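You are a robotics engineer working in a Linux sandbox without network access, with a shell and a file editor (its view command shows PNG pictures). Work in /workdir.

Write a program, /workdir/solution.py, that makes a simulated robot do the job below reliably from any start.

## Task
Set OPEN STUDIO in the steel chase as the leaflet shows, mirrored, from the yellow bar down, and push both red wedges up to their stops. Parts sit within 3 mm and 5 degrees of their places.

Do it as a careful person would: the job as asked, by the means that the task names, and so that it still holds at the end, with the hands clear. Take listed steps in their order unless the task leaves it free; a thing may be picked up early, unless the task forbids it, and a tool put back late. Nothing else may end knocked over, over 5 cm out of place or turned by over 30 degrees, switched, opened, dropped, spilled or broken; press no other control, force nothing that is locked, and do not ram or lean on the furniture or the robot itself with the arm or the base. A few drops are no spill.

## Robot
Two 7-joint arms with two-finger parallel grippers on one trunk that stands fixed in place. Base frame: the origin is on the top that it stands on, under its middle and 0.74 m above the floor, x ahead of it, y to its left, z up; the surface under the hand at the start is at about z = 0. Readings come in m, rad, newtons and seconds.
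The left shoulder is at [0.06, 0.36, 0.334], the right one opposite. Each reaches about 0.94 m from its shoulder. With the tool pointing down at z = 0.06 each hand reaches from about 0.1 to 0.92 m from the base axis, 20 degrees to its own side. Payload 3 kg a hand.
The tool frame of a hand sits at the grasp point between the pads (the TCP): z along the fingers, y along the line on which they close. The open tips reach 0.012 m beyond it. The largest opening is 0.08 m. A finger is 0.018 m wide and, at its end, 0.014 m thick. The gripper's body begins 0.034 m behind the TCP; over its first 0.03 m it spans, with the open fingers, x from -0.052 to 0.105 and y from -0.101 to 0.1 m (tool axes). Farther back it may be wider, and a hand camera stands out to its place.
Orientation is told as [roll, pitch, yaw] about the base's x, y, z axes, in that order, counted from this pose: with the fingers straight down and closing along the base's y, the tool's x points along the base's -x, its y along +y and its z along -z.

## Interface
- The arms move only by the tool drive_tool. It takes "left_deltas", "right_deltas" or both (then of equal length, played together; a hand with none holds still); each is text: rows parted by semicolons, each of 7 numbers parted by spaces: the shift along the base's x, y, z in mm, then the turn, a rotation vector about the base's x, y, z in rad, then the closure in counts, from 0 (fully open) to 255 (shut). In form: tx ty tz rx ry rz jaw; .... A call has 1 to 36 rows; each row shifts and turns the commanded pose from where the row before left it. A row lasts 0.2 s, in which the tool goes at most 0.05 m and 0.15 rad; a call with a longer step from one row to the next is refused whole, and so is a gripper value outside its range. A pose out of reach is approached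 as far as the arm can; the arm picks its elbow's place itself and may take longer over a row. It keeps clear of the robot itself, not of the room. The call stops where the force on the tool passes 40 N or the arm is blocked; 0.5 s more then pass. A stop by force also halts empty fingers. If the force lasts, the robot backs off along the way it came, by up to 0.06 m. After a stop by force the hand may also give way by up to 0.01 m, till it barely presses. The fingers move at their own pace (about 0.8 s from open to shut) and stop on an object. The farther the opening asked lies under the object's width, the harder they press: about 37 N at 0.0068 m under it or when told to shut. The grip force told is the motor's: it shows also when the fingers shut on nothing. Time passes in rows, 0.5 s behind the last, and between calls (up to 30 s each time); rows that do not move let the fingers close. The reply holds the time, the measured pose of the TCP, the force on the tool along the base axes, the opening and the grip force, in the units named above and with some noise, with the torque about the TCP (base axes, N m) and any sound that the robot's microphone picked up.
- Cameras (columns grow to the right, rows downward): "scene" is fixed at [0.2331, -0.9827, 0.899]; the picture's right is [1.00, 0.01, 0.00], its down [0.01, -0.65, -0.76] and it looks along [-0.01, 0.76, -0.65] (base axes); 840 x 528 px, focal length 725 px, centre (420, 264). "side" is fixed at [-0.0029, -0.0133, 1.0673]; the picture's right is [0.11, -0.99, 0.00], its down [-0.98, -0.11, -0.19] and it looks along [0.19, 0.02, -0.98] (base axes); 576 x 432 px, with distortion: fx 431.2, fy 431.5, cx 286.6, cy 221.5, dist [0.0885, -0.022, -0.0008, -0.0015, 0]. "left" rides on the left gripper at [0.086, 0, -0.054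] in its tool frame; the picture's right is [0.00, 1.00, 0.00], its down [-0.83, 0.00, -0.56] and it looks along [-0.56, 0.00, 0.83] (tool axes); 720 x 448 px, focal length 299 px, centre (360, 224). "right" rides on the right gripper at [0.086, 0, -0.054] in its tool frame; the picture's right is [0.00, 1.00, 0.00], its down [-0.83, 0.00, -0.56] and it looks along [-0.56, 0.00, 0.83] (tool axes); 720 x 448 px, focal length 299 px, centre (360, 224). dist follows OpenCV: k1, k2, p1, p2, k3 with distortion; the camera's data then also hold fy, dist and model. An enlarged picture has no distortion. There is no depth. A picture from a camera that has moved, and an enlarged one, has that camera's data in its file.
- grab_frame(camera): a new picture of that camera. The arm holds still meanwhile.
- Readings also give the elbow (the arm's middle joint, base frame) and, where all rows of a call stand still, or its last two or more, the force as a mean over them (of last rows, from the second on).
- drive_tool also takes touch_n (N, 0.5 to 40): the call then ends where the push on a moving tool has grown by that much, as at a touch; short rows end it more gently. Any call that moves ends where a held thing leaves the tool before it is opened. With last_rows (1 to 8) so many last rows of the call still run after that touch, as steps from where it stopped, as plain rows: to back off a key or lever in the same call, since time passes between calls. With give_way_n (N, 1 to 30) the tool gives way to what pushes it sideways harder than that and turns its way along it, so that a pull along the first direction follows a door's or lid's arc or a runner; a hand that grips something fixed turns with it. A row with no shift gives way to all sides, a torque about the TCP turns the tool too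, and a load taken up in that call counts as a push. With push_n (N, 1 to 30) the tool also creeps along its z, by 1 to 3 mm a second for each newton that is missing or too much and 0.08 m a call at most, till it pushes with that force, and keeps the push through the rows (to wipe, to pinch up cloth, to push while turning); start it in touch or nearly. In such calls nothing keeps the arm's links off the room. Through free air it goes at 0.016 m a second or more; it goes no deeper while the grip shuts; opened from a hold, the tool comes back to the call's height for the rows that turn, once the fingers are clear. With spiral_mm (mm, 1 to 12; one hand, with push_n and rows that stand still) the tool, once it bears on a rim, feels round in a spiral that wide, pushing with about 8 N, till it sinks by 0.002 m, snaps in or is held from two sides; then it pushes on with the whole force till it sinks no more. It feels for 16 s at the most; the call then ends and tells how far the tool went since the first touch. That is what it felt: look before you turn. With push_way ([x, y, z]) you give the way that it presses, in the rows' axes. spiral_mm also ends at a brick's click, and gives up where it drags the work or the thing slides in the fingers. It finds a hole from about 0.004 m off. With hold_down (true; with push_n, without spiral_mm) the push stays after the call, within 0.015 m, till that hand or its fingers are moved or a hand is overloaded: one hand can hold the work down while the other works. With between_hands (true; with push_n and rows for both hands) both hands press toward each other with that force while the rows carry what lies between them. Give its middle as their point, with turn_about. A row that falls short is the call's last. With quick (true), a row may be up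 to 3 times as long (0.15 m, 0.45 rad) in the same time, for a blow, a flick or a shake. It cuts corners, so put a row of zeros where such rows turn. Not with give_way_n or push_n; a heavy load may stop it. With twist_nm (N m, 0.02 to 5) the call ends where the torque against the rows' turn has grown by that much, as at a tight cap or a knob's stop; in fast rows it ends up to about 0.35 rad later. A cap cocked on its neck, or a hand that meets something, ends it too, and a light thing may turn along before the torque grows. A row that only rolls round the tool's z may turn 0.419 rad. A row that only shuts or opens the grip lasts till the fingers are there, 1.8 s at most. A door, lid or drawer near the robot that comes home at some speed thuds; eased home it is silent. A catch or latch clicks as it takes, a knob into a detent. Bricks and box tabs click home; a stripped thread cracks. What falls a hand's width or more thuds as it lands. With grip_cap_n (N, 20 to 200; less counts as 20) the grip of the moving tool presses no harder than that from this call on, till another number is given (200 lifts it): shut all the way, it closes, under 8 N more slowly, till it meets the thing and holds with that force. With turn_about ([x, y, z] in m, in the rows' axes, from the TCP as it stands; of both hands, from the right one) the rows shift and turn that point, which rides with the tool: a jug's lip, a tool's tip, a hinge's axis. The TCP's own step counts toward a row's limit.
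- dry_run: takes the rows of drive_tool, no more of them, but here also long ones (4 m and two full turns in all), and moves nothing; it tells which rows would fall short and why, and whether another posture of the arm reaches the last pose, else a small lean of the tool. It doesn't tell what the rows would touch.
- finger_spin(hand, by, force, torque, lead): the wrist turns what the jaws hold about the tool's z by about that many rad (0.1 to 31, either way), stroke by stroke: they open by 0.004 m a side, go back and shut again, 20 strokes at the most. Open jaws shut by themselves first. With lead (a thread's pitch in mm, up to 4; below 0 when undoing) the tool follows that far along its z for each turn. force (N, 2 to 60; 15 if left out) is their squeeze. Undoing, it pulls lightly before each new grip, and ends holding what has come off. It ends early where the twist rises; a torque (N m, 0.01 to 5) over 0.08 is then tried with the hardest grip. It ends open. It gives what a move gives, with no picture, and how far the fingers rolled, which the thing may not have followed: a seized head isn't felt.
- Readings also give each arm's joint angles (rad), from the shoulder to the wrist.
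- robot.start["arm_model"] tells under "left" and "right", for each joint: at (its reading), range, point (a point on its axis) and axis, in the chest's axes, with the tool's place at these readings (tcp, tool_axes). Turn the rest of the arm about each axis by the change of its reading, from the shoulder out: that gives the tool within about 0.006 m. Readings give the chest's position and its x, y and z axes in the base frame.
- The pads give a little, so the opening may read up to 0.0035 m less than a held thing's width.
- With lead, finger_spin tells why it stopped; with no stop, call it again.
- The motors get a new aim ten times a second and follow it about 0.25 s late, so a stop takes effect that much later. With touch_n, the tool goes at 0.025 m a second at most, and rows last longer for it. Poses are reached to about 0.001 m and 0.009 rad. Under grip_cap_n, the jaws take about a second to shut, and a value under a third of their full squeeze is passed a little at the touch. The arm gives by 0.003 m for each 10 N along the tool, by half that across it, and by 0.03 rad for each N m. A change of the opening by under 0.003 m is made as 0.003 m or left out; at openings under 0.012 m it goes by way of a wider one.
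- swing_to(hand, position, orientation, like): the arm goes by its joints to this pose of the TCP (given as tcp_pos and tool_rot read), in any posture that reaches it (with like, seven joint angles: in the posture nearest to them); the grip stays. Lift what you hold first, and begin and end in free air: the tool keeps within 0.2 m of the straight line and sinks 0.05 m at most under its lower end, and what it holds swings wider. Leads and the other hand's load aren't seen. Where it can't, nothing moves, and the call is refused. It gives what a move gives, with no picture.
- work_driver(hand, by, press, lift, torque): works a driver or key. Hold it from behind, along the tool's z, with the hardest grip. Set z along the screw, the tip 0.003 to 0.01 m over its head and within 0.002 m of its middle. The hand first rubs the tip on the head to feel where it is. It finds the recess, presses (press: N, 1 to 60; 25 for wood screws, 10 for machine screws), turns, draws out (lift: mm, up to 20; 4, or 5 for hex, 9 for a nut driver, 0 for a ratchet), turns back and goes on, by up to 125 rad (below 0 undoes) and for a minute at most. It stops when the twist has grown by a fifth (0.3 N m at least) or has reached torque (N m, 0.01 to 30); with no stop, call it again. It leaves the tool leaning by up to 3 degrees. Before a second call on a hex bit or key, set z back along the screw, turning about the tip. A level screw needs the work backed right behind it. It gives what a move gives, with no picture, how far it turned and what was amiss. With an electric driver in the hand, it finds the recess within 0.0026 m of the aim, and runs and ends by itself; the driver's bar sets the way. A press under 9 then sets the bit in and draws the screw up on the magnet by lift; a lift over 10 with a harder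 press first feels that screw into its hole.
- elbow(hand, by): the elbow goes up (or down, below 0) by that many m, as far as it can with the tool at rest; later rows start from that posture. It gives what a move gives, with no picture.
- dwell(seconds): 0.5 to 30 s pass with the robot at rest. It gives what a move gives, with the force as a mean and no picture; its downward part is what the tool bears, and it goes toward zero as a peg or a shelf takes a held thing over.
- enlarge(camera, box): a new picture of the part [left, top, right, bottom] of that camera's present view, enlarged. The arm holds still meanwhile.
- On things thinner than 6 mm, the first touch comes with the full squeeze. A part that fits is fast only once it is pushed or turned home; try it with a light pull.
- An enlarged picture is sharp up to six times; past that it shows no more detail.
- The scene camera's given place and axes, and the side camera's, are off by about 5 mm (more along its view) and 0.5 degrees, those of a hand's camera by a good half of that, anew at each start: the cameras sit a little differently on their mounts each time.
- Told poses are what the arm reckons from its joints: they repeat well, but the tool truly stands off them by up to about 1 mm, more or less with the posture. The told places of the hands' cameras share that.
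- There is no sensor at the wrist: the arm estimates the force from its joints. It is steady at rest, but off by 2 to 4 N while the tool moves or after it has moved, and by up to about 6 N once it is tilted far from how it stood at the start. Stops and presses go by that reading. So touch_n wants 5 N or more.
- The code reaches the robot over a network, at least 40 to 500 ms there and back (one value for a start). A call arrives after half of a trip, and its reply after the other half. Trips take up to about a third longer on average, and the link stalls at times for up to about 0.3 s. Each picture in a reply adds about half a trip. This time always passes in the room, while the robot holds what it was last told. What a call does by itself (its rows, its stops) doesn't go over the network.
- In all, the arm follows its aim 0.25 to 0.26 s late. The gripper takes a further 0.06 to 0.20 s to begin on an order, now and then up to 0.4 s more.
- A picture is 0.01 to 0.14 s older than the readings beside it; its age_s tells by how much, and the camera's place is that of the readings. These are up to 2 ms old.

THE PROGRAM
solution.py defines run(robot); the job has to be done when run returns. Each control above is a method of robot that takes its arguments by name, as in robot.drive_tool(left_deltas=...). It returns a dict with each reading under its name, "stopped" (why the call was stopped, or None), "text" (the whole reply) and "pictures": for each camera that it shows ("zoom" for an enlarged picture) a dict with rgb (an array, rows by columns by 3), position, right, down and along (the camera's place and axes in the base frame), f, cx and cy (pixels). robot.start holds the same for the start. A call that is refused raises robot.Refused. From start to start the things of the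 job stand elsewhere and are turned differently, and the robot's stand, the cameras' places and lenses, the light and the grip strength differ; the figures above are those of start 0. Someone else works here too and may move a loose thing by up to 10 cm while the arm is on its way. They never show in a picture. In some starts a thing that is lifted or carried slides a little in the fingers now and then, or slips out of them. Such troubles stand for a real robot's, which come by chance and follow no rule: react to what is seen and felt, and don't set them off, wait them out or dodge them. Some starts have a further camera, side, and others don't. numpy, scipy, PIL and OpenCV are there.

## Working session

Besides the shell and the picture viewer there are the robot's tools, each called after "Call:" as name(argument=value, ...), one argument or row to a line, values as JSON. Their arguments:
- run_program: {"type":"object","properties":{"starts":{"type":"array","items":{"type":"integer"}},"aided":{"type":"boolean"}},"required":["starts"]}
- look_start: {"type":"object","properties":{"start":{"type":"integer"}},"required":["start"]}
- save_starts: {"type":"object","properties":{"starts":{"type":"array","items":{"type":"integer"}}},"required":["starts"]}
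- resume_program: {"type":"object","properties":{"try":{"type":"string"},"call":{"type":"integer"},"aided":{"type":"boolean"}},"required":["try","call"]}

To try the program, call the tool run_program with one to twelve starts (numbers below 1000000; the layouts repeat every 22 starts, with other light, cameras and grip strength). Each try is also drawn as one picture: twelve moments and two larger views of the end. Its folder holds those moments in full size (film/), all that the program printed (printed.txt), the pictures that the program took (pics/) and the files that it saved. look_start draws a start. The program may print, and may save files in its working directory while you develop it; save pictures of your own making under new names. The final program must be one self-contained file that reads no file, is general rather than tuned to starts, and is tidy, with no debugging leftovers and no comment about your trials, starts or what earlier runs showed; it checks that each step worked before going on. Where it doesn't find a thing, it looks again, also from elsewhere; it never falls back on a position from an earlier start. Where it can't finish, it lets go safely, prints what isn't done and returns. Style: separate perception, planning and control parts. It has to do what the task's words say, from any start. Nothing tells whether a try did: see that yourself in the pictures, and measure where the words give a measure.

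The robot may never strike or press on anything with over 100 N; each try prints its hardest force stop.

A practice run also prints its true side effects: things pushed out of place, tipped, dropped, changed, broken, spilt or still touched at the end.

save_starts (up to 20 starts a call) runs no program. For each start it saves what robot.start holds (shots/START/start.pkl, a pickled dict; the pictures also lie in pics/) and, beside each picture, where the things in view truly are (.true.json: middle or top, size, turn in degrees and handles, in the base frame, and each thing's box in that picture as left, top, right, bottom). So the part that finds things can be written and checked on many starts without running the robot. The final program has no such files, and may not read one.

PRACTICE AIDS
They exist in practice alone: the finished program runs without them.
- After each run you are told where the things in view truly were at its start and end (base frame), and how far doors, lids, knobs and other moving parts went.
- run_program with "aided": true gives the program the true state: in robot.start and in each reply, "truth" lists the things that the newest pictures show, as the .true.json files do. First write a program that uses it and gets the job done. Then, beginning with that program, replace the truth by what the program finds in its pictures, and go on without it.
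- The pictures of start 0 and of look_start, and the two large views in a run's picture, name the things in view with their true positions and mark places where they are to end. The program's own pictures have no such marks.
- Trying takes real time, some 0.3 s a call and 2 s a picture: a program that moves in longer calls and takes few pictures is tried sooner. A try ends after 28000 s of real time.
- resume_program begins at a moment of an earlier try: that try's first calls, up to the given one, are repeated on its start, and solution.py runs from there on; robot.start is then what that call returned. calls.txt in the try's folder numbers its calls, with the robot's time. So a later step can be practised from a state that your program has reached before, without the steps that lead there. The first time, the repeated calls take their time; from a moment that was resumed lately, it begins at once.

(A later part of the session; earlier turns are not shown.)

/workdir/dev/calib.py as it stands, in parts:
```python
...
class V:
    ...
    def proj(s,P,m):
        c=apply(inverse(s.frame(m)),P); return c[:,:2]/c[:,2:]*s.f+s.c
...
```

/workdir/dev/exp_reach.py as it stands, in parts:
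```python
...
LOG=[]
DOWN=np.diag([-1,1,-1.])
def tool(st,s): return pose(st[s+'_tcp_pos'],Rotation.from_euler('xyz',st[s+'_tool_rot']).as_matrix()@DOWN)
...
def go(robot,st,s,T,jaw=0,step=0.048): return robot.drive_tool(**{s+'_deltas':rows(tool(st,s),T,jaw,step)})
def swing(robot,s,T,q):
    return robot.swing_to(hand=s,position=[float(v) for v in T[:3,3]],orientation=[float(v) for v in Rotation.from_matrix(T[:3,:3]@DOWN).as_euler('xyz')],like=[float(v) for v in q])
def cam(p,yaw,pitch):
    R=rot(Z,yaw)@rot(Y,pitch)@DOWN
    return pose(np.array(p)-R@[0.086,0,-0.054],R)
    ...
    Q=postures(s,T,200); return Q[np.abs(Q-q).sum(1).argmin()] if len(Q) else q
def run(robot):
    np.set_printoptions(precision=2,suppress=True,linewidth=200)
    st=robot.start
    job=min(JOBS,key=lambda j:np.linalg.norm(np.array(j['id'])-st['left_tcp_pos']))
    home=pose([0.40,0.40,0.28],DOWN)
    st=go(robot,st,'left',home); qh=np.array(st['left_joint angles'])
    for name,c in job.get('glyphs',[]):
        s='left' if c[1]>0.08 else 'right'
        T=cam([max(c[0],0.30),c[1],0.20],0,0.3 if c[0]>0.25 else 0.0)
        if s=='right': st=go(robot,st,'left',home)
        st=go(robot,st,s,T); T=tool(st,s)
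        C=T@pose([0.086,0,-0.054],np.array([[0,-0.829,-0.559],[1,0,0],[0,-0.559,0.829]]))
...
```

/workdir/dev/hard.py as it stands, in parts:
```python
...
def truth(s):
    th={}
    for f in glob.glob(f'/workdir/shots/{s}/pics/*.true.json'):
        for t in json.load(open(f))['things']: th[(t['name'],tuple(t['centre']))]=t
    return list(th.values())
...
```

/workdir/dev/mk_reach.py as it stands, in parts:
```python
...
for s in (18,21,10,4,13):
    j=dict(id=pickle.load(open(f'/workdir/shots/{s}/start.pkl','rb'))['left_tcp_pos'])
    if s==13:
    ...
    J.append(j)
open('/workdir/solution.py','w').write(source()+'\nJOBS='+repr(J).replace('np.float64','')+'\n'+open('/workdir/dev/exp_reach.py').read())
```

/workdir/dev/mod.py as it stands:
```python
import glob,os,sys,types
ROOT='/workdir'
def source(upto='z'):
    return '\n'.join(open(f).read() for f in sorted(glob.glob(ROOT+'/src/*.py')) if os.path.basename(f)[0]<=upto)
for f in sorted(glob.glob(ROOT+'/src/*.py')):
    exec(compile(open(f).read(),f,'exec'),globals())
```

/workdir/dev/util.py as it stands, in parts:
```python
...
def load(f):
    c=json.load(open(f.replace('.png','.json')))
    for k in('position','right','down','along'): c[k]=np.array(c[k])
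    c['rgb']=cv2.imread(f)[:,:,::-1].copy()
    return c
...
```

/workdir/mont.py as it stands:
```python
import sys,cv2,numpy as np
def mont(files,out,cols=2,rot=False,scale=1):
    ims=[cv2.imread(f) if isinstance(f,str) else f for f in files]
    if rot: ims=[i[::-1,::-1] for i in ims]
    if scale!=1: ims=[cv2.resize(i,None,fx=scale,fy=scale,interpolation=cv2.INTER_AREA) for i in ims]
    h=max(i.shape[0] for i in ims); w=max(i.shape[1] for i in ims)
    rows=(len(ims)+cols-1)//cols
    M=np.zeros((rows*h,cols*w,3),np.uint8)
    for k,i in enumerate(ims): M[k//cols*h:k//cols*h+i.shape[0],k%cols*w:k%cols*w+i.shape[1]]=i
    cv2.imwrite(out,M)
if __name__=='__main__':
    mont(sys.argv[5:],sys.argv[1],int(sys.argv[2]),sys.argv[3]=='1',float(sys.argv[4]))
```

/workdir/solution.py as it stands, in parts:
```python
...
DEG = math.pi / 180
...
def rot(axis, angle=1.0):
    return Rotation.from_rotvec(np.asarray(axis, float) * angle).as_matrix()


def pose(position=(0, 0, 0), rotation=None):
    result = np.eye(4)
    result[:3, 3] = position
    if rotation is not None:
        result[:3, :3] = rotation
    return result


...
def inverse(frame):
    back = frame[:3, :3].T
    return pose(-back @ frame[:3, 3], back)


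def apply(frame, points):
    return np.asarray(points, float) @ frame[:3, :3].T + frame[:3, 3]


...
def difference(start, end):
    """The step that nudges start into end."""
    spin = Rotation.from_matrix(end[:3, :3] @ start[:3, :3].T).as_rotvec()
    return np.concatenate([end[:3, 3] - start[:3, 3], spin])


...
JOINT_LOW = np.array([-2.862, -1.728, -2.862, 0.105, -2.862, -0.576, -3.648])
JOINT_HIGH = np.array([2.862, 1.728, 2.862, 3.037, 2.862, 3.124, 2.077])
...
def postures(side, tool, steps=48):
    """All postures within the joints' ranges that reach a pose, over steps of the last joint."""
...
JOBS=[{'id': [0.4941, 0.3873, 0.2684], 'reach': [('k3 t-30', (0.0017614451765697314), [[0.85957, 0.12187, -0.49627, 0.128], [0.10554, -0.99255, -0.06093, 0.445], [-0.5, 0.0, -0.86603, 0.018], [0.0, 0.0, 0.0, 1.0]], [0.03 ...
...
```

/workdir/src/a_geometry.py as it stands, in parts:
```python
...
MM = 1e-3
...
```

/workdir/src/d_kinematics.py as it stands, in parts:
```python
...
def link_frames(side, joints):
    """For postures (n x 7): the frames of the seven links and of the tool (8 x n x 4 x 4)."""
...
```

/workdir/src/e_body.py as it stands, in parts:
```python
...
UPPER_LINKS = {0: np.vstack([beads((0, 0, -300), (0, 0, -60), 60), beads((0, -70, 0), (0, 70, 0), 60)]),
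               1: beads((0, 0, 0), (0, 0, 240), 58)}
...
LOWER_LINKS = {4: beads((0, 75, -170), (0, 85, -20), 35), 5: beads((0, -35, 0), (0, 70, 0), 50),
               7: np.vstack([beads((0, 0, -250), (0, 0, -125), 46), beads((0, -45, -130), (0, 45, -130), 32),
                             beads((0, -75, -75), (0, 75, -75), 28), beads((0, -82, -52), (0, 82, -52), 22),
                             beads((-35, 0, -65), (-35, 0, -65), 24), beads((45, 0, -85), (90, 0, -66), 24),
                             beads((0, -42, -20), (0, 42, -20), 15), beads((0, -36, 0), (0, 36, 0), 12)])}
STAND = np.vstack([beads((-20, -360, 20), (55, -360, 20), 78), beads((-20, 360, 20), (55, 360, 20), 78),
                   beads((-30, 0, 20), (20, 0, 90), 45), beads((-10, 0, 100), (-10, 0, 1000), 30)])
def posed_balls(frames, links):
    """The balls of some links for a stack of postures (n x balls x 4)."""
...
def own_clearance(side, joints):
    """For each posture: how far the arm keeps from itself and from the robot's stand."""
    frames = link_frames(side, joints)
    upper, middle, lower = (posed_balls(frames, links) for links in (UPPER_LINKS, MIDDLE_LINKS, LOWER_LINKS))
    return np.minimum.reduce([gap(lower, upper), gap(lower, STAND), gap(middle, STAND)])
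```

Call:
run_program(
  starts=[18,21,10,4,13],
)

```text
start 18: the program ran to its end; ended at 11 s after 10 calls; force stops 0; side effects: none; picture: runs/011_start18/film.png
truly, at the start (base frame, m): spacing block middle [0.304, 0.027, 0.021], turned -91.0 degrees; letter o sort middle [0.283, 0.296, 0.024], turned 3.0 degrees; letter p sort middle [0.469, 0.434, 0.021], turned -140.0 degrees; letter e sort middle [0.152, 0.207, 0.017], turned -127.0 degrees; letter n sort middle [0.295, 0.537, 0.019], turned 37.0 degrees; spacing block middle [0.344, 0.326, 0.021], turned -180.0 degrees; letter s sort middle [0.486, 0.184, 0.014], turned 57.0 degrees; letter t sort middle [0.151, 0.521, 0.014], turned -64.0 degrees; letter u sort middle [0.429, 0.053, 0.024], turned -102.0 degrees; letter d sort middle [0.473, 0.309, 0.02], turned -144.0 degrees; letter i sort middle [0.128, 0.445, 0.012], turned -83.0 degrees; letter o sort middle [0.357, 0.41, 0.024], turned -120.0 degrees; reglet strip middle [0.137, -0.115, 0.005], turned 115.0 degrees; stepped foot stick middle [0.272, -0.08, 0.019], turned -90.0 degrees; quoin wedge middle [0.329, -0.077, 0.023], turned -19.0 degrees; quoin wedge middle [0.456, -0.211, 0.019], turned 115.0 degrees
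truly, at the end (base frame, m): spacing block middle [0.304, 0.027, 0.021], turned -91.0 degrees; letter o sort middle [0.283, 0.296, 0.024], turned 3.0 degrees; letter p sort middle [0.469, 0.434, 0.021], turned -140.0 degrees; letter e sort middle [0.152, 0.207, 0.017], turned -127.0 degrees; letter n sort middle [0.295, 0.537, 0.019], turned 37.0 degrees; spacing block middle [0.344, 0.326, 0.021], turned -180.0 degrees; letter s sort middle [0.486, 0.184, 0.014], turned 57.0 degrees; letter t sort middle [0.151, 0.521, 0.014], turned -64.0 degrees; letter u sort middle [0.429, 0.053, 0.024], turned -102.0 degrees; letter d sort middle [0.473, 0.309, 0.02], turned -144.0 degrees; letter i sort middle [0.128, 0.445, 0.012], turned -83.0 degrees; letter o sort middle [0.357, 0.41, 0.024], turned -120.0 degrees; reglet strip middle [0.137, -0.115, 0.005], turned 115.0 degrees; stepped foot stick middle [0.272, -0.08, 0.019], turned -90.0 degrees; quoin wedge middle [0.329, -0.077, 0.023], turned -19.0 degrees; quoin wedge middle [0.456, -0.211, 0.019], turned 115.0 degrees
k3 t-30 clear 2 pre [1.69] want [ 0.03  0.68 -0.59  2.71 -2.7  -0.37 -0.87]
  refused it found no way there; nothing moved
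k1 t50 clear 2 pre [49.54] want [ 0.99 -0.88 -1.78  2.88 -1.    1.57  0.55]
  refused it found no way there; nothing moved
k3 t-10 clear 1 pre [-26.93] want [ 0.96 -0.18 -1.35  3.03  2.53 -0.39  0.35]
  refused it found no way there; nothing moved
k2 t50 clear -1 pre [46.94] want [ 0.02 -0.71 -1.82  2.94 -0.6   1.14  0.75]
  got [ 0.04 -0.66 -1.81  2.95 -0.55  1.11  0.71] t 3.8 None [0.69 3.07]
  dry  3, 4, 5, 6, 7, 8 (row 3: the arm would meet the robot's body; short by 0.007 m and 0.0 rad; no clear posture reaches the last pose from here; it does with the tool turned by [-0.524, -0.07, 0.0] rad about the base axes)
  down [ 0.14 -0.65 -1.94  2.96 -0.59  1.04  0.72] None [52.61  2.78] [31.62] [1.3 0.9 1.6]
  home t 3.7 None [-0.11 -0.58 -0.01  2.77 -0.01  0.95 -0.11]

start 21: the program ran to its end; ended at 12 s after 10 calls; force stops 1, the hardest at 48 N; side effects: none; picture: runs/011_start21/film.png
truly, at the start (base frame, m): spacing block middle [0.318, -0.005, 0.021], turned 0.0 degrees; letter o sort middle [0.489, 0.251, 0.016], turned 176.0 degrees; letter p sort middle [0.441, 0.433, 0.024], turned 2.0 degrees; letter e sort middle [0.154, 0.519, 0.017], turned 85.0 degrees; letter n sort middle [0.271, 0.498, 0.024], turned -57.0 degrees; spacing block middle [0.451, 0.069, 0.021], turned 68.0 degrees; letter s sort middle [0.453, 0.118, 0.024], turned 91.0 degrees; letter t sort middle [0.135, 0.231, 0.012], turned 82.0 degrees; letter u sort middle [0.259, 0.292, 0.024], turned -69.0 degrees; letter d sort middle [0.388, 0.319, 0.024], turned 83.0 degrees; letter i sort middle [0.13, 0.45, 0.012], turned 15.0 degrees; letter o sort middle [0.307, 0.419, 0.024], turned -87.0 degrees; reglet strip middle [0.138, 0.023, 0.008], turned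 -92.0 degrees; stepped foot stick middle [0.297, -0.192, 0.019], turned 86.0 degrees; quoin wedge middle [0.486, -0.156, 0.012], turned -64.0 degrees; quoin wedge middle [0.271, -0.07, 0.023], turned -44.0 degrees
truly, at the end (base frame, m): spacing block middle [0.318, -0.005, 0.021], turned 0.0 degrees; letter o sort middle [0.489, 0.251, 0.016], turned 176.0 degrees; letter p sort middle [0.441, 0.433, 0.024], turned 2.0 degrees; letter e sort middle [0.154, 0.519, 0.017], turned 85.0 degrees; letter n sort middle [0.271, 0.498, 0.024], turned -57.0 degrees; spacing block middle [0.451, 0.069, 0.021], turned 68.0 degrees; letter s sort middle [0.453, 0.118, 0.024], turned 91.0 degrees; letter t sort middle [0.135, 0.231, 0.012], turned 82.0 degrees; letter u sort middle [0.259, 0.292, 0.024], turned -69.0 degrees; letter d sort middle [0.388, 0.319, 0.024], turned 83.0 degrees; letter i sort middle [0.13, 0.45, 0.012], turned 15.0 degrees; letter o sort middle [0.307, 0.419, 0.024], turned -87.0 degrees; reglet strip middle [0.138, 0.023, 0.008], turned -92.0 degrees; stepped foot stick middle [0.297, -0.192, 0.019], turned 86.0 degrees; quoin wedge middle [0.486, -0.156, 0.012], turned -64.0 degrees; quoin wedge middle [0.271, -0.07, 0.023], turned -44.0 degrees
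k2 t-10 clear 11 pre [-19.31] want [ 0.79  0.25 -1.68  2.97 -2.75 -0.37 -1.03]
  refused it found no way there; nothing moved
k0 t50 clear 11 pre [30.91] want [ 1.3   1.14 -1.27  2.86  0.9   1.46 -1.  ]
  got [ 0.47  0.29 -0.51  2.76  0.52  1.22 -0.68] t 2.4 stopped (left hand): the force on the tool passed its limit at 48 N (the readings are from after the stop); the commanded pose is now the measured one [154.74 533.84]
  dry  15, 16, 17, 18 (row 11: the arm would meet the robot's body; short by 0.005 m and 0.017 rad; no clear posture reaches the last pose from here; it does with the tool turned by [-0.07, 0.244, 0.0] rad about the base axes)
  down [ 0.47  0.31 -0.65  2.92  0.35  0.94 -0.49] None [ 74.94 212.22] [33.28] [ 1.  -9.8 16.4]
  home t 3.6 None [-0.38 -0.6   0.27  2.77  0.18  0.97 -0.26]
k0 t40 clear 11 pre [27.91] want [ 0.65 -0.87 -1.62  2.98 -1.05  1.46  0.52]
  refused it found no way there; nothing moved
k3 t-30 clear 0 pre [-0.07] want [-1.5   0.61 -0.04  2.72 -2.65 -0.36 -0.21]
  refused it found no way there; nothing moved

start 10: the program ran to its end; ended at 16 s after 10 calls; force stops 0; side effects: none; picture: runs/011_start10/film.png
truly, at the start (base frame, m): spacing block middle [0.471, -0.201, 0.017], turned -35.0 degrees; letter o sort middle [0.436, -0.101, 0.024], turned -34.0 degrees; letter p sort middle [0.477, 0.268, 0.018], turned 34.0 degrees; letter e sort middle [0.139, 0.081, 0.012], turned -111.0 degrees; letter n sort middle [0.289, 0.285, 0.024], turned 169.0 degrees; spacing block middle [0.389, -0.162, 0.021], turned 109.0 degrees; letter s sort middle [0.418, 0.146, 0.024], turned -44.0 degrees; letter t sort middle [0.147, 0.281, 0.014], turned 21.0 degrees; letter u sort middle [0.451, 0.002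, 0.024], turned 155.0 degrees; letter d sort middle [0.475, 0.1, 0.012], turned 180.0 degrees; letter i sort middle [0.221, 0.136, 0.024], turned 97.0 degrees; letter o sort middle [0.307, 0.219, 0.024], turned -87.0 degrees; reglet strip middle [0.124, -0.174, 0.008], turned -60.0 degrees; stepped foot stick middle [0.272, -0.28, 0.019], turned -90.0 degrees; quoin wedge middle [0.288, -0.415, 0.018], turned 153.0 degrees; quoin wedge middle [0.475, -0.327, 0.017], turned 170.0 degrees
truly, at the end (base frame, m): spacing block middle [0.471, -0.201, 0.017], turned -35.0 degrees; letter o sort middle [0.436, -0.101, 0.024], turned -34.0 degrees; letter p sort middle [0.477, 0.268, 0.018], turned 34.0 degrees; letter e sort middle [0.139, 0.081, 0.012], turned -111.0 degrees; letter n sort middle [0.289, 0.285, 0.024], turned 169.0 degrees; spacing block middle [0.389, -0.162, 0.021], turned 109.0 degrees; letter s sort middle [0.418, 0.146, 0.024], turned -44.0 degrees; letter t sort middle [0.147, 0.281, 0.014], turned 21.0 degrees; letter u sort middle [0.451, 0.002, 0.024], turned 155.0 degrees; letter d sort middle [0.475, 0.1, 0.012], turned 180.0 degrees; letter i sort middle [0.221, 0.136, 0.024], turned 97.0 degrees; letter o sort middle [0.307, 0.219, 0.024], turned -87.0 degrees; reglet strip middle [0.124, -0.174, 0.008], turned -60.0 degrees; stepped foot stick middle [0.272, -0.28, 0.019], turned -90.0 degrees; quoin wedge middle [0.288, -0.415, 0.018], turned 153.0 degrees; quoin wedge middle [0.475, -0.327, 0.017], turned 170.0 degrees
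k1 t-30 clear 19 pre [18.66] want [ 1.42  0.67 -0.52  2.66 -2.73 -0.43 -0.7 ]
  refused it found no way there; nothing moved
k1 t-20 clear 19 pre [39.31] want [ 2.08  0.48 -1.3   2.85 -2.55 -0.58 -1.03]
  got [ 2.07  0.46 -1.28  2.84 -2.59 -0.56 -0.99] t 4.8 None [0.71 2.97]
  dry , 3, 4, 5, 6, 7, 8 (row 1: the arm would meet the robot's body; short by 0.007 m and 0.0 rad; no clear posture reaches the last pose from here; it does with the tool turned by [0.489, 0.192, 0.0] rad about the base axes)
  down [ 2.05  0.46 -1.26  2.84 -2.58 -0.56 -0.99] None [77.05  2.97] [38.86] [-0.3  0.2  0.5]
  home t 4.5 None [ 0.06 -0.59 -0.18  2.77 -0.12  0.96 -0.02]
k3 t40 clear 11 pre [33.7] want [ 2.22 -0.72 -1.58  2.97 -0.91  1.31  0.49]
  refused it found no way there; nothing moved
k0 t30 clear -2 pre [24.42] want [ 0.02  0.32  0.01  2.77 -2.78 -0.57 -3.1 ]
  refused it found no way there; nothing moved

start 4: the program ran to its end; ended at 24 s after 15 calls; force stops 1, the hardest at 40 N; side effects: none; picture: runs/011_start4/film.png
truly, at the start (base frame, m): spacing block middle [0.345, -0.243, 0.021], turned 22.0 degrees; letter o sort middle [0.307, 0.158, 0.024], turned -91.0 degrees; letter p sort middle [0.389, 0.219, 0.024], turned -94.0 degrees; letter e sort middle [0.117, 0.245, 0.012], turned -112.0 degrees; letter n sort middle [0.315, 0.218, 0.024], turned -64.0 degrees; spacing block middle [0.289, -0.163, 0.021], turned -72.0 degrees; letter s sort middle [0.452, -0.034, 0.024], turned -63.0 degrees; letter t sort middle [0.153, 0.138, 0.017], turned 82.0 degrees; letter u sort middle [0.289, 0.094, 0.024], turned 176.0 degrees; letter d sort middle [0.478, 0.083, 0.012], turned 176.0 degrees; letter i sort middle [0.128, -0.108,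 0.012], turned 110.0 degrees; letter o sort middle [0.299, 0.339, 0.017], turned -86.0 degrees; reglet strip middle [0.123, -0.243, 0.015], turned 169.0 degrees; stepped foot stick middle [0.296, -0.324, 0.019], turned 12.0 degrees; quoin wedge middle [0.267, -0.396, 0.023], turned -88.0 degrees; quoin wedge middle [0.416, -0.364, 0.023], turned -2.0 degrees
truly, at the end (base frame, m): spacing block middle [0.345, -0.243, 0.021], turned 22.0 degrees; letter o sort middle [0.307, 0.158, 0.024], turned -91.0 degrees; letter p sort middle [0.389, 0.219, 0.024], turned -94.0 degrees; letter e sort middle [0.117, 0.245, 0.012], turned -112.0 degrees; letter n sort middle [0.315, 0.218, 0.024], turned -64.0 degrees; spacing block middle [0.289, -0.163, 0.021], turned -72.0 degrees; letter s sort middle [0.452, -0.034, 0.024], turned -63.0 degrees; letter t sort middle [0.153, 0.138, 0.017], turned 82.0 degrees; letter u sort middle [0.289, 0.094, 0.024], turned 176.0 degrees; letter d sort middle [0.478, 0.083, 0.012], turned 176.0 degrees; letter i sort middle [0.128, -0.108, 0.012], turned 110.0 degrees; letter o sort middle [0.294, 0.356, 0.012], turned -102.0 degrees; reglet strip middle [0.123, -0.243, 0.015], turned 169.0 degrees; stepped foot stick middle [0.296, -0.324, 0.019], turned 12.0 degrees; quoin wedge middle [0.267, -0.396, 0.023], turned -88.0 degrees; quoin wedge middle [0.416, -0.364, 0.023], turned -2.0 degrees
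k1 t50 clear 21 pre [68.58] want [-1.13  1.21  1.26  2.83 -0.92  1.49  1.07]
  got [-0.59  0.41  0.58  2.68 -0.49  1.25  0.86] t 2.5 stopped (left hand): the force on the tool passed its limit at 40 N (the readings are from after the stop); the commanded pose is now the measured one [181.37 726.19]
  dry  17, 18, 19, 20 (row 12: the arm would meet the robot's body; short by 0.005 m and 0.017 rad; no clear posture reaches the last pose from here; it does with the tool turned by [0.105, 0.244, 0.0] rad about the base axes)
  down [-0.57  0.46  0.77  2.87 -0.47  1.    0.7 ] None [ 81.72 309.51] [35.29] [-0.1 -0.2 -3.4]
  home t 3.3 None [ 0.12 -0.6  -0.24  2.77 -0.17  0.96  0.02]
k3 t-20 clear 21 pre [49.04] want [ 0.87  0.2  -0.16  2.8  -2.84 -0.5   0.03]
  got [ 0.85  0.2  -0.13  2.8  -2.85 -0.49  0.05] t 4.4 None [0.27 3.83]
  dry , 3, 4, 5, 6, 7, 8 (row 1: the arm would meet the robot's body; short by 0.004 m and 0.0 rad; no clear posture reaches the last pose from here; it does with the tool turned by [0.192, 0.489, 0.0] rad about the base axes)
  down [ 0.84  0.22 -0.13  2.8  -2.84 -0.47  0.04] None [72.9   3.67] [46.8] [-0.4  0.6 -1.9]
  home t 4.3 None [ 0.12 -0.6  -0.24  2.77 -0.17  0.96  0.02]
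k1 t40 clear 21 pre [32.35] want [-1.23  1.01  1.4   2.97 -0.92  1.27  1.01]
  refused it found no way there; nothing moved
k0 t20 clear 11 pre [5.31] want [-0.5  -0.51  1.8   2.85 -2.57 -0.53  1.9 ]
  refused it found no way there; nothing moved

start 13: the program crashed; ended at 6 s after 7 calls; force stops 0; side effects: none; picture: runs/011_start13/film.png
truly, at the start (base frame, m): spacing block middle [0.273, -0.094, 0.021], turned -155.0 degrees; letter o sort middle [0.321, 0.251, 0.024], turned -90.0 degrees; letter p sort middle [0.31, 0.327, 0.024], turned -64.0 degrees; letter e sort middle [0.134, 0.126, 0.012], turned -2.0 degrees; letter n sort middle [0.458, 0.327, 0.024], turned 133.0 degrees; spacing block middle [0.475, -0.146, 0.016], turned -139.0 degrees; letter s sort middle [0.429, 0.114, 0.024], turned -153.0 degrees; letter t sort middle [0.222, 0.244, 0.024], turned -160.0 degrees; letter u sort middle [0.424, -0.03, 0.024], turned 177.0 degrees; letter d sort middle [0.441, 0.253, 0.024], turned 5.0 degrees; letter i sort middle [0.135, 0.005, 0.012], turned -79.0 degrees; letter o sort middle [0.306, 0.416, 0.024], turned -44.0 degrees; reglet strip middle [0.162, -0.126, 0.018], turned -25.0 degrees; stepped foot stick middle [0.314, -0.298, 0.019], turned 5.0 degrees; quoin wedge middle [0.402, -0.218, 0.023], turned 23.0 degrees; quoin wedge middle [0.283, -0.216, 0.023], turned -100.0 degrees
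truly, at the end (base frame, m): spacing block middle [0.273, -0.094, 0.021], turned -155.0 degrees; letter o sort middle [0.321, 0.251, 0.024], turned -90.0 degrees; letter p sort middle [0.31, 0.327, 0.024], turned -64.0 degrees; letter e sort middle [0.134, 0.126, 0.012], turned -2.0 degrees; letter n sort middle [0.458, 0.327, 0.024], turned 133.0 degrees; spacing block middle [0.475, -0.146, 0.016], turned -139.0 degrees; letter s sort middle [0.429, 0.114, 0.024], turned -153.0 degrees; letter t sort middle [0.222, 0.244, 0.024], turned -160.0 degrees; letter u sort middle [0.424, -0.03, 0.024], turned 177.0 degrees; letter d sort middle [0.441, 0.253, 0.024], turned 5.0 degrees; letter i sort middle [0.135, 0.005, 0.012], turned -79.0 degrees; letter o sort middle [0.306, 0.416, 0.024], turned -44.0 degrees; reglet strip middle [0.162, -0.126, 0.018], turned -25.0 degrees; stepped foot stick middle [0.314, -0.298, 0.019], turned 5.0 degrees; quoin wedge middle [0.402, -0.218, 0.023], turned 23.0 degrees; quoin wedge middle [0.283, -0.216, 0.023], turned -100.0 degrees
Traceback (most recent call last):
  File "solution.py", line 270, in run
    r=robot.enlarge(camera=s,box=[int(u-80),int(v-50),int(u+80),int(v+50)])
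Refused: -247 is not a number from 0 to 448
```

```bash
cd /workdir; cat > /tmp/p.py <<'E'
import sys; sys.path.insert(0,'/workdir/dev')
from mod import *
np.set_printoptions(precision=3,suppress=True,linewidth=200)
def pairs(side,q):
    F=link_frames(side,q); out=[]
    st={'stand':STAND[None]}|{f'U{k}':posed_balls(F,{k:v}) for k,v in UPPER_LINKS.items()}
    for k,v in LOWER_LINKS.items():
        B=posed_balls(F,{k:v})[0]
        for n,S in st.items():
            S=S[0]; d=np.linalg.norm(B[:,None,:3]-S[None,:,:3],axis=-1)-B[:,None,3]-S[None,:,3]
            i,j=np.unravel_index(d.argmin(),d.shape); out.append((round(d.min()*1000),k,(v[i]*1000).round().astype(int).tolist(),n,round(S[j,2],2)))
    return sorted(out)[:3]
if __name__=='__main__':
  for q in ([0.14,-0.65,-1.94,2.96,-0.59,1.04,0.72],[0.47,0.31,-0.65,2.92,0.35,0.94,-0.49],[2.05,0.46,-1.26,2.84,-2.58,-0.56,-0.99],[-0.57,0.46,0.77,2.87,-0.47,1.,0.7],[0.84,0.22,-0.13,2.8,-2.84,-0.47,0.04],[0.99,-0.88,-1.78,2.88,-1.,1.57,0.55]):
    print(link_frames('left',q)[7,0,:3,3],pairs('left',q))
  for q0,q1 in (([-0.11,-0.58,-0.01,2.77,-0.01,0.95,-0.11],[1.3,1.14,-1.27,2.86,0.9,1.46,-1.]),([0.0,-0.58,-0.01,2.77,-0.01,0.95,-0.11],[-1.13,1.21,1.26,2.83,-0.92,1.49,1.07])):
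    Q=np.linspace(q0,q1,9); print(link_frames('left',Q)[7,:,2,3])
E
python3 /tmp/p.py; cat runs/011_start21/calls.txt | cut -c1-200
```

```text
[0.124 0.471 0.063] [(30, 7, [0, 36, 0, 12], 'stand', np.float64(0.02)), (38, 7, [0, 36, 0, 12], 'U0', np.float64(0.07)), (47, 5, [0, -35, 0, 50], 'U0', np.float64(0.33))]
[0.172 0.393 0.041] [(33, 7, [90, 0, -66, 24], 'U0', np.float64(0.14)), (34, 7, [0, -12, 0, 12], 'stand', np.float64(0.02)), (70, 4, [0, 81, -80, 35], 'U0', np.float64(0.33))]
[0.153 0.264 0.095] [(40, 7, [-35, 0, -65, 24], 'U0', np.float64(0.17)), (57, 7, [0, 36, 0, 12], 'stand', np.float64(0.02)), (84, 5, [0, -35, 0, 50], 'U0', np.float64(0.33))]
[0.167 0.307 0.034] [(33, 7, [0, 12, 0, 12], 'stand', np.float64(0.02)), (44, 7, [90, 0, -66, 24], 'U0', np.float64(0.14)), (95, 5, [0, -35, 0, 50], 'U0', np.float64(0.33))]
[0.131 0.24  0.089] [(46, 7, [0, -82, -52, 22], 'U0', np.float64(0.14)), (52, 7, [0, -36, 0, 12], 'stand', np.float64(0.02)), (102, 7, [0, 0, -188, 46], 'U1', np.float64(0.33))]
[0.164 0.45  0.08 ] [(48, 7, [90, 0, -66, 24], 'U0', np.float64(0.21)), (49, 7, [0, -36, 0, 12], 'stand', np.float64(0.02)), (60, 5, [0, -35, 0, 50], 'U0', np.float64(0.33))]
[0.281 0.203 0.141 0.098 0.072 0.059 0.057 0.064 0.081]
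[0.281 0.202 0.139 0.095 0.068 0.055 0.053 0.061 0.08 ]
1 1.2 s drive_tool
2 3.6 s swing_to
3 3.6 s dry_run
4 6.4 s drive_tool
5 6.4 s grab_frame
6 8.6 s drive_tool
7 12.2 s swing_to
```

```bash
cd /workdir
python3 - <<'E'
s=open('/workdir/dev/exp_reach.py').read()
head=s[:s.index('def run(robot)')]
open('/workdir/dev/exp_head.py','w').write(head)
E
cat > dev/exp_probe.py <<'E'
import re
def one(a,b,jaw):
    d=difference(a,b); return ' '.join(f'{v:.4f}' for v in list(d[:3]*1000)+list(d[3:]))+f' {jaw}'
def inward(az,r,z,tilt,roll,skew=0):
    R=rot(Z,az+skew)@rot(Y,tilt)@DOWN@rot(Z,roll)
    return pose([0.06+r*np.cos(az),0.36+r*np.sin(az),z],R)
def run(robot):
    np.set_printoptions(precision=2,suppress=True,linewidth=200)
    st=robot.start; rng=np.random.default_rng(1)
    job=min(JOBS,key=lambda j:np.linalg.norm(np.array(j['id'])-st['left_tcp_pos']))
    home=pose([0.40,0.40,0.38],DOWN)
    st=go(robot,st,'left',home); qh=np.array(st['left_joint angles'])
    for name,c in job.get('glyphs',[]):
        s='left' if c[1]>0.08 else 'right'
        x=max(c[0],0.30 if c[1]>0.2 else 0.2); T=cam([x,c[1],0.20],0,0.3 if c[0]>0.25 else 0.1)
        if s=='right': st=go(robot,st,'left',home)
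        st=go(robot,st,s,T); T=tool(st,s)
        C=T@pose([0.086,0,-0.054],np.array([[0,-0.829,-0.559],[1,0,0],[0,-0.559,0.829]]))
        p=apply(inverse(C),c); u,v=p[:2]/p[2]*299+[360,224]; v=np.clip(v,50,398)
        r=robot.enlarge(camera=s,box=[int(u-80),int(v-50),int(u+80),int(v+50)])
        LOG.append(dict(tag=name,pic=r['pictures']['zoom'],c=c))
    for az,roll0 in job.get('az',[]):
        T=inward(az*DEG,0.24,0.2,45*DEG,roll0*DEG); Q=postures('left',T)
        ok=[]
        for q in Q:
            path=np.linspace(qh,q,12); F=link_frames('left',path); B=posed_balls(F,LOWER_LINKS)
            ok.append(min((B[...,2]-B[...,3]).min()-0.06,own_clearance('left',path).min()-0.03,0.1*np.minimum(q-JOINT_LOW,JOINT_HIGH-q).min())-0.004*abs(q-qh).sum())
        q=Q[np.argmax(ok)]
        try: st=swing(robot,'left',T,q)
        except robot.Refused: print('refused',az,roll0); continue
        T0=tool(st,'left'); t0=time.time()
        trials=[(z,90*DEG,roll0*DEG,0,0) for z in(0.01,0.03,0.05,0.08,0.12,0.16,0.2,0.26)]+[(0.03,90*DEG,roll0*DEG,0,255)] if roll0==0 else []
        trials+=[(rng.choice([0.02,0.02,0.1]),rng.uniform(10,70)*DEG,roll0*DEG+rng.uniform(-.5,.5),rng.uniform(-.8,.8),0) for k in range(14)]
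        for z,tilt,roll,skew,jaw in trials:
            A=inward(az*DEG,0.26,z,tilt,roll,skew); B=inward(az*DEG,0.04,z,tilt,roll,skew)
            txt=robot.dry_run(left_deltas=one(T0,A,jaw)+';'+one(A,B,jaw))['text']
            LOG.append(dict(tag='dry',az=az,z=z,tilt=tilt,roll=roll,skew=skew,jaw=jaw,A=A,B=B,q0=np.array(st['left_joint angles']),T0=T0,text=txt))
        print(az,roll0,'real %.0f'%(time.time()-t0))
        try: st=swing(robot,'left',home,qh)
        except robot.Refused: break
    pickle.dump(LOG,open('log.pkl','wb'))
E
cat > dev/mk_probe.py <<'E'
import sys; sys.path.insert(0,'/workdir/dev')
from hard import *
J=[]
AZ={18:[(50,0),(50,180),(80,0),(50,90)],21:[(0,0),(0,180),(25,0),(0,-90)],10:[(-45,0),(-45,180),(-75,0),(-45,90)]}
for s in (18,21,10,13):
    j=dict(id=pickle.load(open(f'/workdir/shots/{s}/start.pkl','rb'))['left_tcp_pos'])
    if s==13:
        j['glyphs']=[(t['name'][7],t['centre']) for t in sorted(truth(s),key=lambda t:-t['centre'][1]) if 'letter' in t['name']]; j['glyphs'][1:1]=[('h',[0.391,0.381,0.024]),('l',[0.233,0.325,0.024])]
    else: j['az']=AZ[s]
    J.append(j)
open('/workdir/solution.py','w').write(source()+'\nJOBS='+repr(J).replace('np.float64','')+'\n'+open('/workdir/dev/exp_head.py').read()+open('/workdir/dev/exp_probe.py').read())
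E
python3 dev/mk_probe.py
```

```text
(no output)
```

Call:
run_program(
  starts=[18,21,10,13],
)

```text
start 18: the program ran to its end; ended at 29 s after 83 calls; force stops 0; side effects: none; picture: runs/012_start18/film.png
truly, at the start (base frame, m): spacing block middle [0.304, 0.027, 0.021], turned -91.0 degrees; letter o sort middle [0.283, 0.296, 0.024], turned 3.0 degrees; letter p sort middle [0.469, 0.434, 0.021], turned -140.0 degrees; letter e sort middle [0.152, 0.207, 0.017], turned -127.0 degrees; letter n sort middle [0.295, 0.537, 0.019], turned 37.0 degrees; spacing block middle [0.344, 0.326, 0.021], turned -180.0 degrees; letter s sort middle [0.486, 0.184, 0.014], turned 57.0 degrees; letter t sort middle [0.151, 0.521, 0.014], turned -64.0 degrees; letter u sort middle [0.429, 0.053, 0.024], turned -102.0 degrees; letter d sort middle [0.473, 0.309, 0.02], turned -144.0 degrees; letter i sort middle [0.128, 0.445, 0.012], turned -83.0 degrees; letter o sort middle [0.357, 0.41, 0.024], turned -120.0 degrees; reglet strip middle [0.137, -0.115, 0.005], turned 115.0 degrees; stepped foot stick middle [0.272, -0.08, 0.019], turned -90.0 degrees; quoin wedge middle [0.329, -0.077, 0.023], turned -19.0 degrees; quoin wedge middle [0.456, -0.211, 0.019], turned 115.0 degrees
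truly, at the end (base frame, m): spacing block middle [0.304, 0.027, 0.021], turned -91.0 degrees; letter o sort middle [0.283, 0.296, 0.024], turned 3.0 degrees; letter p sort middle [0.469, 0.434, 0.021], turned -140.0 degrees; letter e sort middle [0.152, 0.207, 0.017], turned -127.0 degrees; letter n sort middle [0.295, 0.537, 0.019], turned 37.0 degrees; spacing block middle [0.344, 0.326, 0.021], turned -180.0 degrees; letter s sort middle [0.486, 0.184, 0.014], turned 57.0 degrees; letter t sort middle [0.151, 0.521, 0.014], turned -64.0 degrees; letter u sort middle [0.429, 0.053, 0.024], turned -102.0 degrees; letter d sort middle [0.473, 0.309, 0.02], turned -144.0 degrees; letter i sort middle [0.128, 0.445, 0.012], turned -83.0 degrees; letter o sort middle [0.357, 0.41, 0.024], turned -120.0 degrees; reglet strip middle [0.137, -0.115, 0.005], turned 115.0 degrees; stepped foot stick middle [0.272, -0.08, 0.019], turned -90.0 degrees; quoin wedge middle [0.329, -0.077, 0.023], turned -19.0 degrees; quoin wedge middle [0.456, -0.211, 0.019], turned 115.0 degrees
50 0 real 14
50 180 real 6
80 0 real 13
50 90 real 7

start 21: the program ran to its end; ended at 27 s after 83 calls; force stops 0; side effects: none; picture: runs/012_start21/film.png
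truly, at the start (base frame, m): spacing block middle [0.318, -0.005, 0.021], turned 0.0 degrees; letter o sort middle [0.489, 0.251, 0.016], turned 176.0 degrees; letter p sort middle [0.441, 0.433, 0.024], turned 2.0 degrees; letter e sort middle [0.154, 0.519, 0.017], turned 85.0 degrees; letter n sort middle [0.271, 0.498, 0.024], turned -57.0 degrees; spacing block middle [0.451, 0.069, 0.021], turned 68.0 degrees; letter s sort middle [0.453, 0.118, 0.024], turned 91.0 degrees; letter t sort middle [0.135, 0.231, 0.012], turned 82.0 degrees; letter u sort middle [0.259, 0.292, 0.024], turned -69.0 degrees; letter d sort middle [0.388, 0.319, 0.024], turned 83.0 degrees; letter i sort middle [0.13, 0.45, 0.012], turned 15.0 degrees; letter o sort middle [0.307, 0.419, 0.024], turned -87.0 degrees; reglet strip middle [0.138, 0.023, 0.008], turned -92.0 degrees; stepped foot stick middle [0.297, -0.192, 0.019], turned 86.0 degrees; quoin wedge middle [0.486, -0.156, 0.012], turned -64.0 degrees; quoin wedge middle [0.271, -0.07, 0.023], turned -44.0 degrees
truly, at the end (base frame, m): spacing block middle [0.318, -0.005, 0.021], turned 0.0 degrees; letter o sort middle [0.489, 0.251, 0.016], turned 176.0 degrees; letter p sort middle [0.441, 0.433, 0.024], turned 2.0 degrees; letter e sort middle [0.154, 0.519, 0.017], turned 85.0 degrees; letter n sort middle [0.271, 0.498, 0.024], turned -57.0 degrees; spacing block middle [0.451, 0.069, 0.021], turned 68.0 degrees; letter s sort middle [0.453, 0.118, 0.024], turned 91.0 degrees; letter t sort middle [0.135, 0.231, 0.012], turned 82.0 degrees; letter u sort middle [0.259, 0.292, 0.024], turned -69.0 degrees; letter d sort middle [0.388, 0.319, 0.024], turned 83.0 degrees; letter i sort middle [0.13, 0.45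, 0.012], turned 15.0 degrees; letter o sort middle [0.307, 0.419, 0.024], turned -87.0 degrees; reglet strip middle [0.138, 0.023, 0.008], turned -92.0 degrees; stepped foot stick middle [0.297, -0.192, 0.019], turned 86.0 degrees; quoin wedge middle [0.486, -0.156, 0.012], turned -64.0 degrees; quoin wedge middle [0.271, -0.07, 0.023], turned -44.0 degrees
0 0 real 14
0 180 real 8
25 0 real 15
0 -90 real 9

start 10: the program ran to its end; ended at 52 s after 83 calls; force stops 0; side effects: none; picture: runs/012_start10/film.png
truly, at the start (base frame, m): spacing block middle [0.471, -0.201, 0.017], turned -35.0 degrees; letter o sort middle [0.436, -0.101, 0.024], turned -34.0 degrees; letter p sort middle [0.477, 0.268, 0.018], turned 34.0 degrees; letter e sort middle [0.139, 0.081, 0.012], turned -111.0 degrees; letter n sort middle [0.289, 0.285, 0.024], turned 169.0 degrees; spacing block middle [0.389, -0.162, 0.021], turned 109.0 degrees; letter s sort middle [0.418, 0.146, 0.024], turned -44.0 degrees; letter t sort middle [0.147, 0.281, 0.014], turned 21.0 degrees; letter u sort middle [0.451, 0.002, 0.024], turned 155.0 degrees; letter d sort middle [0.475, 0.1, 0.012], turned 180.0 degrees; letter i sort middle [0.221, 0.136, 0.024], turned 97.0 degrees; letter o sort middle [0.307, 0.219, 0.024], turned -87.0 degrees; reglet strip middle [0.124, -0.174, 0.008], turned -60.0 degrees; stepped foot stick middle [0.272, -0.28, 0.019], turned -90.0 degrees; quoin wedge middle [0.288, -0.415, 0.018], turned 153.0 degrees; quoin wedge middle [0.475, -0.327, 0.017], turned 170.0 degrees
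truly, at the end (base frame, m): spacing block middle [0.471, -0.201, 0.017], turned -35.0 degrees; letter o sort middle [0.436, -0.101, 0.024], turned -34.0 degrees; letter p sort middle [0.477, 0.268, 0.018], turned 34.0 degrees; letter e sort middle [0.139, 0.081, 0.012], turned -111.0 degrees; letter n sort middle [0.289, 0.285, 0.024], turned 169.0 degrees; spacing block middle [0.389, -0.162, 0.021], turned 109.0 degrees; letter s sort middle [0.418, 0.146, 0.024], turned -44.0 degrees; letter t sort middle [0.147, 0.281, 0.014], turned 21.0 degrees; letter u sort middle [0.451, 0.002, 0.024], turned 155.0 degrees; letter d sort middle [0.475, 0.1, 0.012], turned 180.0 degrees; letter i sort middle [0.221, 0.136, 0.024], turned 97.0 degrees; letter o sort middle [0.307, 0.219, 0.024], turned -87.0 degrees; reglet strip middle [0.124, -0.174, 0.008], turned -60.0 degrees; stepped foot stick middle [0.272, -0.28, 0.019], turned -90.0 degrees; quoin wedge middle [0.288, -0.415, 0.018], turned 153.0 degrees; quoin wedge middle [0.475, -0.327, 0.017], turned 170.0 degrees
-45 0 real 17
-45 180 real 9
-75 0 real 15
-45 90 real 14

start 13: the program ran to its end; ended at 26 s after 27 calls; force stops 0; side effects: none; picture: runs/012_start13/film.png
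truly, at the start (base frame, m): spacing block middle [0.273, -0.094, 0.021], turned -155.0 degrees; letter o sort middle [0.321, 0.251, 0.024], turned -90.0 degrees; letter p sort middle [0.31, 0.327, 0.024], turned -64.0 degrees; letter e sort middle [0.134, 0.126, 0.012], turned -2.0 degrees; letter n sort middle [0.458, 0.327, 0.024], turned 133.0 degrees; spacing block middle [0.475, -0.146, 0.016], turned -139.0 degrees; letter s sort middle [0.429, 0.114, 0.024], turned -153.0 degrees; letter t sort middle [0.222, 0.244, 0.024], turned -160.0 degrees; letter u sort middle [0.424, -0.03, 0.024], turned 177.0 degrees; letter d sort middle [0.441, 0.253, 0.024], turned 5.0 degrees; letter i sort middle [0.135, 0.005, 0.012], turned -79.0 degrees; letter o sort middle [0.306, 0.416, 0.024], turned -44.0 degrees; reglet strip middle [0.162, -0.126, 0.018], turned -25.0 degrees; stepped foot stick middle [0.314, -0.298, 0.019], turned 5.0 degrees; quoin wedge middle [0.402, -0.218, 0.023], turned 23.0 degrees; quoin wedge middle [0.283, -0.216, 0.023], turned -100.0 degrees
truly, at the end (base frame, m): spacing block middle [0.273, -0.094, 0.021], turned -155.0 degrees; letter o sort middle [0.321, 0.251, 0.024], turned -90.0 degrees; letter p sort middle [0.31, 0.327, 0.024], turned -64.0 degrees; letter e sort middle [0.134, 0.126, 0.012], turned -2.0 degrees; letter n sort middle [0.458, 0.327, 0.024], turned 133.0 degrees; spacing block middle [0.475, -0.146, 0.016], turned -139.0 degrees; letter s sort middle [0.429, 0.114, 0.024], turned -153.0 degrees; letter t sort middle [0.222, 0.244, 0.024], turned -160.0 degrees; letter u sort middle [0.424, -0.03, 0.024], turned 177.0 degrees; letter d sort middle [0.441, 0.253, 0.024], turned 5.0 degrees; letter i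 sort middle [0.135, 0.005, 0.012], turned -79.0 degrees; letter o sort middle [0.306, 0.416, 0.024], turned -44.0 degrees; reglet strip middle [0.162, -0.126, 0.018], turned -25.0 degrees; stepped foot stick middle [0.314, -0.298, 0.019], turned 5.0 degrees; quoin wedge middle [0.402, -0.218, 0.023], turned 23.0 degrees; quoin wedge middle [0.283, -0.216, 0.023], turned -100.0 degrees
```

```bash
cd /workdir; cat > /tmp/q.py <<'E'
import sys,pickle,re,collections; sys.path.insert(0,'/workdir/dev')
from mod import *
D=[]
for s in (18,21,10): D+=pickle.load(open(f'runs/012_start{s}/log.pkl','rb'))
print(D[0]['text'])
C=collections.Counter()
for d in D:
    m=re.search(r'\(row (\d): (.*?); short by ([\d.]+) m and ([\d.]+) rad',d['text'])
    d['m']=m.groups() if m else None; C[d['m'] and d['m'][:2]]+=1
print(C)
for az in sorted(set(d['az'] for d in D)):
    print(az,[(d['z'],d['jaw'],d['m'][0],d['m'][1][-6:],round(float(d['m'][2])+0.04,3)) for d in D if d['az']==az and abs(d['tilt']-np.pi/2)<1e-6 and d['m']])
pickle.dump(D,open('/tmp/D.pkl','wb'))
E
python3 /tmp/q.py
cat > dev/glyphs.py <<'E'
import sys,pickle; sys.path.insert(0,'/workdir/dev')
from calib import *
from hard import truth
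L=pickle.load(open('/workdir/runs/012_start13/log.pkl','rb'))
TR=truth(13); out=[]; W=dict(o=31,p=26,e=24,n=32,s=28,t=27,u=29,d=30,i=12,h=31,l=23)
for l in L:
    t=[t for t in TR if t['centre']==l['c']]; yaw=t[0]['yaw'] if t else {'h':-90,'l':-90}[l['tag']]
    T=pose(l['c'],rot(Z,yaw*DEG)); v=V(l['pic'])
    g=np.stack(np.meshgrid(np.arange(-25,25,.125),-np.arange(-35,35,.125)),-1).reshape(-1,2)*MM
    uv=v.proj(apply(T,np.c_[g,np.full(len(g),0.011)]),np.zeros(6)).reshape(560,400,2).astype(np.float32)
    out.append(cv2.remap(v.rgb[...,::-1],uv,None,cv2.INTER_LINEAR))
from mont import mont
mont(out,'/workdir/pics/a.png',6,scale=0.65)
E
PYTHONPATH=/workdir python3 dev/glyphs.py
```

```text
left hand would fall short: row 2 (row 2: the arm would meet the robot's body; short by 0.007 m and 0.0 rad; no clear posture reaches the last pose from here; it does with the tool turned by [-0.14, 0.122, 0.192] rad about the base axes)
Counter({('2', "the arm would meet the robot's body"): 191, ('2', 'joint 4 at its end (1 is at the shoulder)'): 21, ('2', 'joint 4, 7 at its end (1 is at the shoulder)'): 4, ('1', "the arm would meet the robot's body"): 4, None: 1, ('2', 'joint 2, 4 at its end (1 is at the shoulder)'): 1})
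-75 [(0.01, 0, '1', 's body', 0.082), (0.03, 0, '1', 's body', 0.066), (0.05, 0, '1', 's body', 0.05), (0.08, 0, '2', 's body', 0.11), (0.12, 0, '2', 's body', 0.11), (0.16, 0, '2', 's body', 0.109), (0.2, 0, '2', 's body', 0.074), (0.26, 0, '2', 's body', 0.051), (0.03, 255, '1', 's body', 0.066)]
-45 [(0.01, 0, '2', 's body', 0.055), (0.03, 0, '2', 's body', 0.109), (0.05, 0, '2', 's body', 0.109), (0.08, 0, '2', 's body', 0.109), (0.12, 0, '2', 's body', 0.109), (0.16, 0, '2', 's body', 0.107), (0.2, 0, '2', 's body', 0.073), (0.26, 0, '2', 's body', 0.05), (0.03, 255, '2', 's body', 0.109)]
0 [(0.01, 0, '2', 's body', 0.054), (0.03, 0, '2', 's body', 0.109), (0.05, 0, '2', 's body', 0.109), (0.08, 0, '2', 's body', 0.109), (0.12, 0, '2', 's body', 0.109), (0.16, 0, '2', 's body', 0.107), (0.2, 0, '2', 's body', 0.067), (0.26, 0, '2', 's body', 0.05), (0.03, 255, '2', 's body', 0.109)]
25 [(0.01, 0, '2', 's body', 0.05), (0.03, 0, '2', 's body', 0.106), (0.05, 0, '2', 's body', 0.106), (0.08, 0, '2', 's body', 0.106), (0.12, 0, '2', 's body', 0.106), (0.16, 0, '2', 's body', 0.105), (0.2, 0, '2', 's body', 0.073), (0.26, 0, '2', 's body', 0.051), (0.03, 255, '2', 's body', 0.106)]
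50 [(0.01, 0, '2', 's body', 0.047), (0.03, 0, '2', 's body', 0.103), (0.05, 0, '2', 's body', 0.103), (0.08, 0, '2', 's body', 0.103), (0.12, 0, '2', 's body', 0.103), (0.16, 0, '2', 's body', 0.102), (0.2, 0, '2', 's body', 0.074), (0.26, 0, '2', 's body', 0.051), (0.03, 255, '2', 's body', 0.103)]
80 [(0.03, 0, '2', 's body', 0.098), (0.05, 0, '2', 's body', 0.098), (0.08, 0, '2', 's body', 0.098), (0.12, 0, '2', 's body', 0.098), (0.16, 0, '2', 's body', 0.096), (0.2, 0, '2', 's body', 0.073), (0.26, 0, '2', 's body', 0.051), (0.03, 255, '2', 's body', 0.098)]Traceback (most recent call last):
  File "/workdir/dev/glyphs.py", line 2, in <module>
    from calib import *
  File "/workdir/dev/calib.py", line 3, in <module>
    from mod import *
  File "/workdir/dev/mod.py", line 6, in <module>
    exec(compile(open(f).read(),f,'exec'),globals())
    ~~~~^^^^^^^^^^^^^^^^^^^^^^^^^^^^^^^^^^^^^^^^^^^^
  File "/workdir/src/a_geometry.py", line 5, in <module>
    import cv2
ModuleNotFoundError: No module named 'cv2'
```

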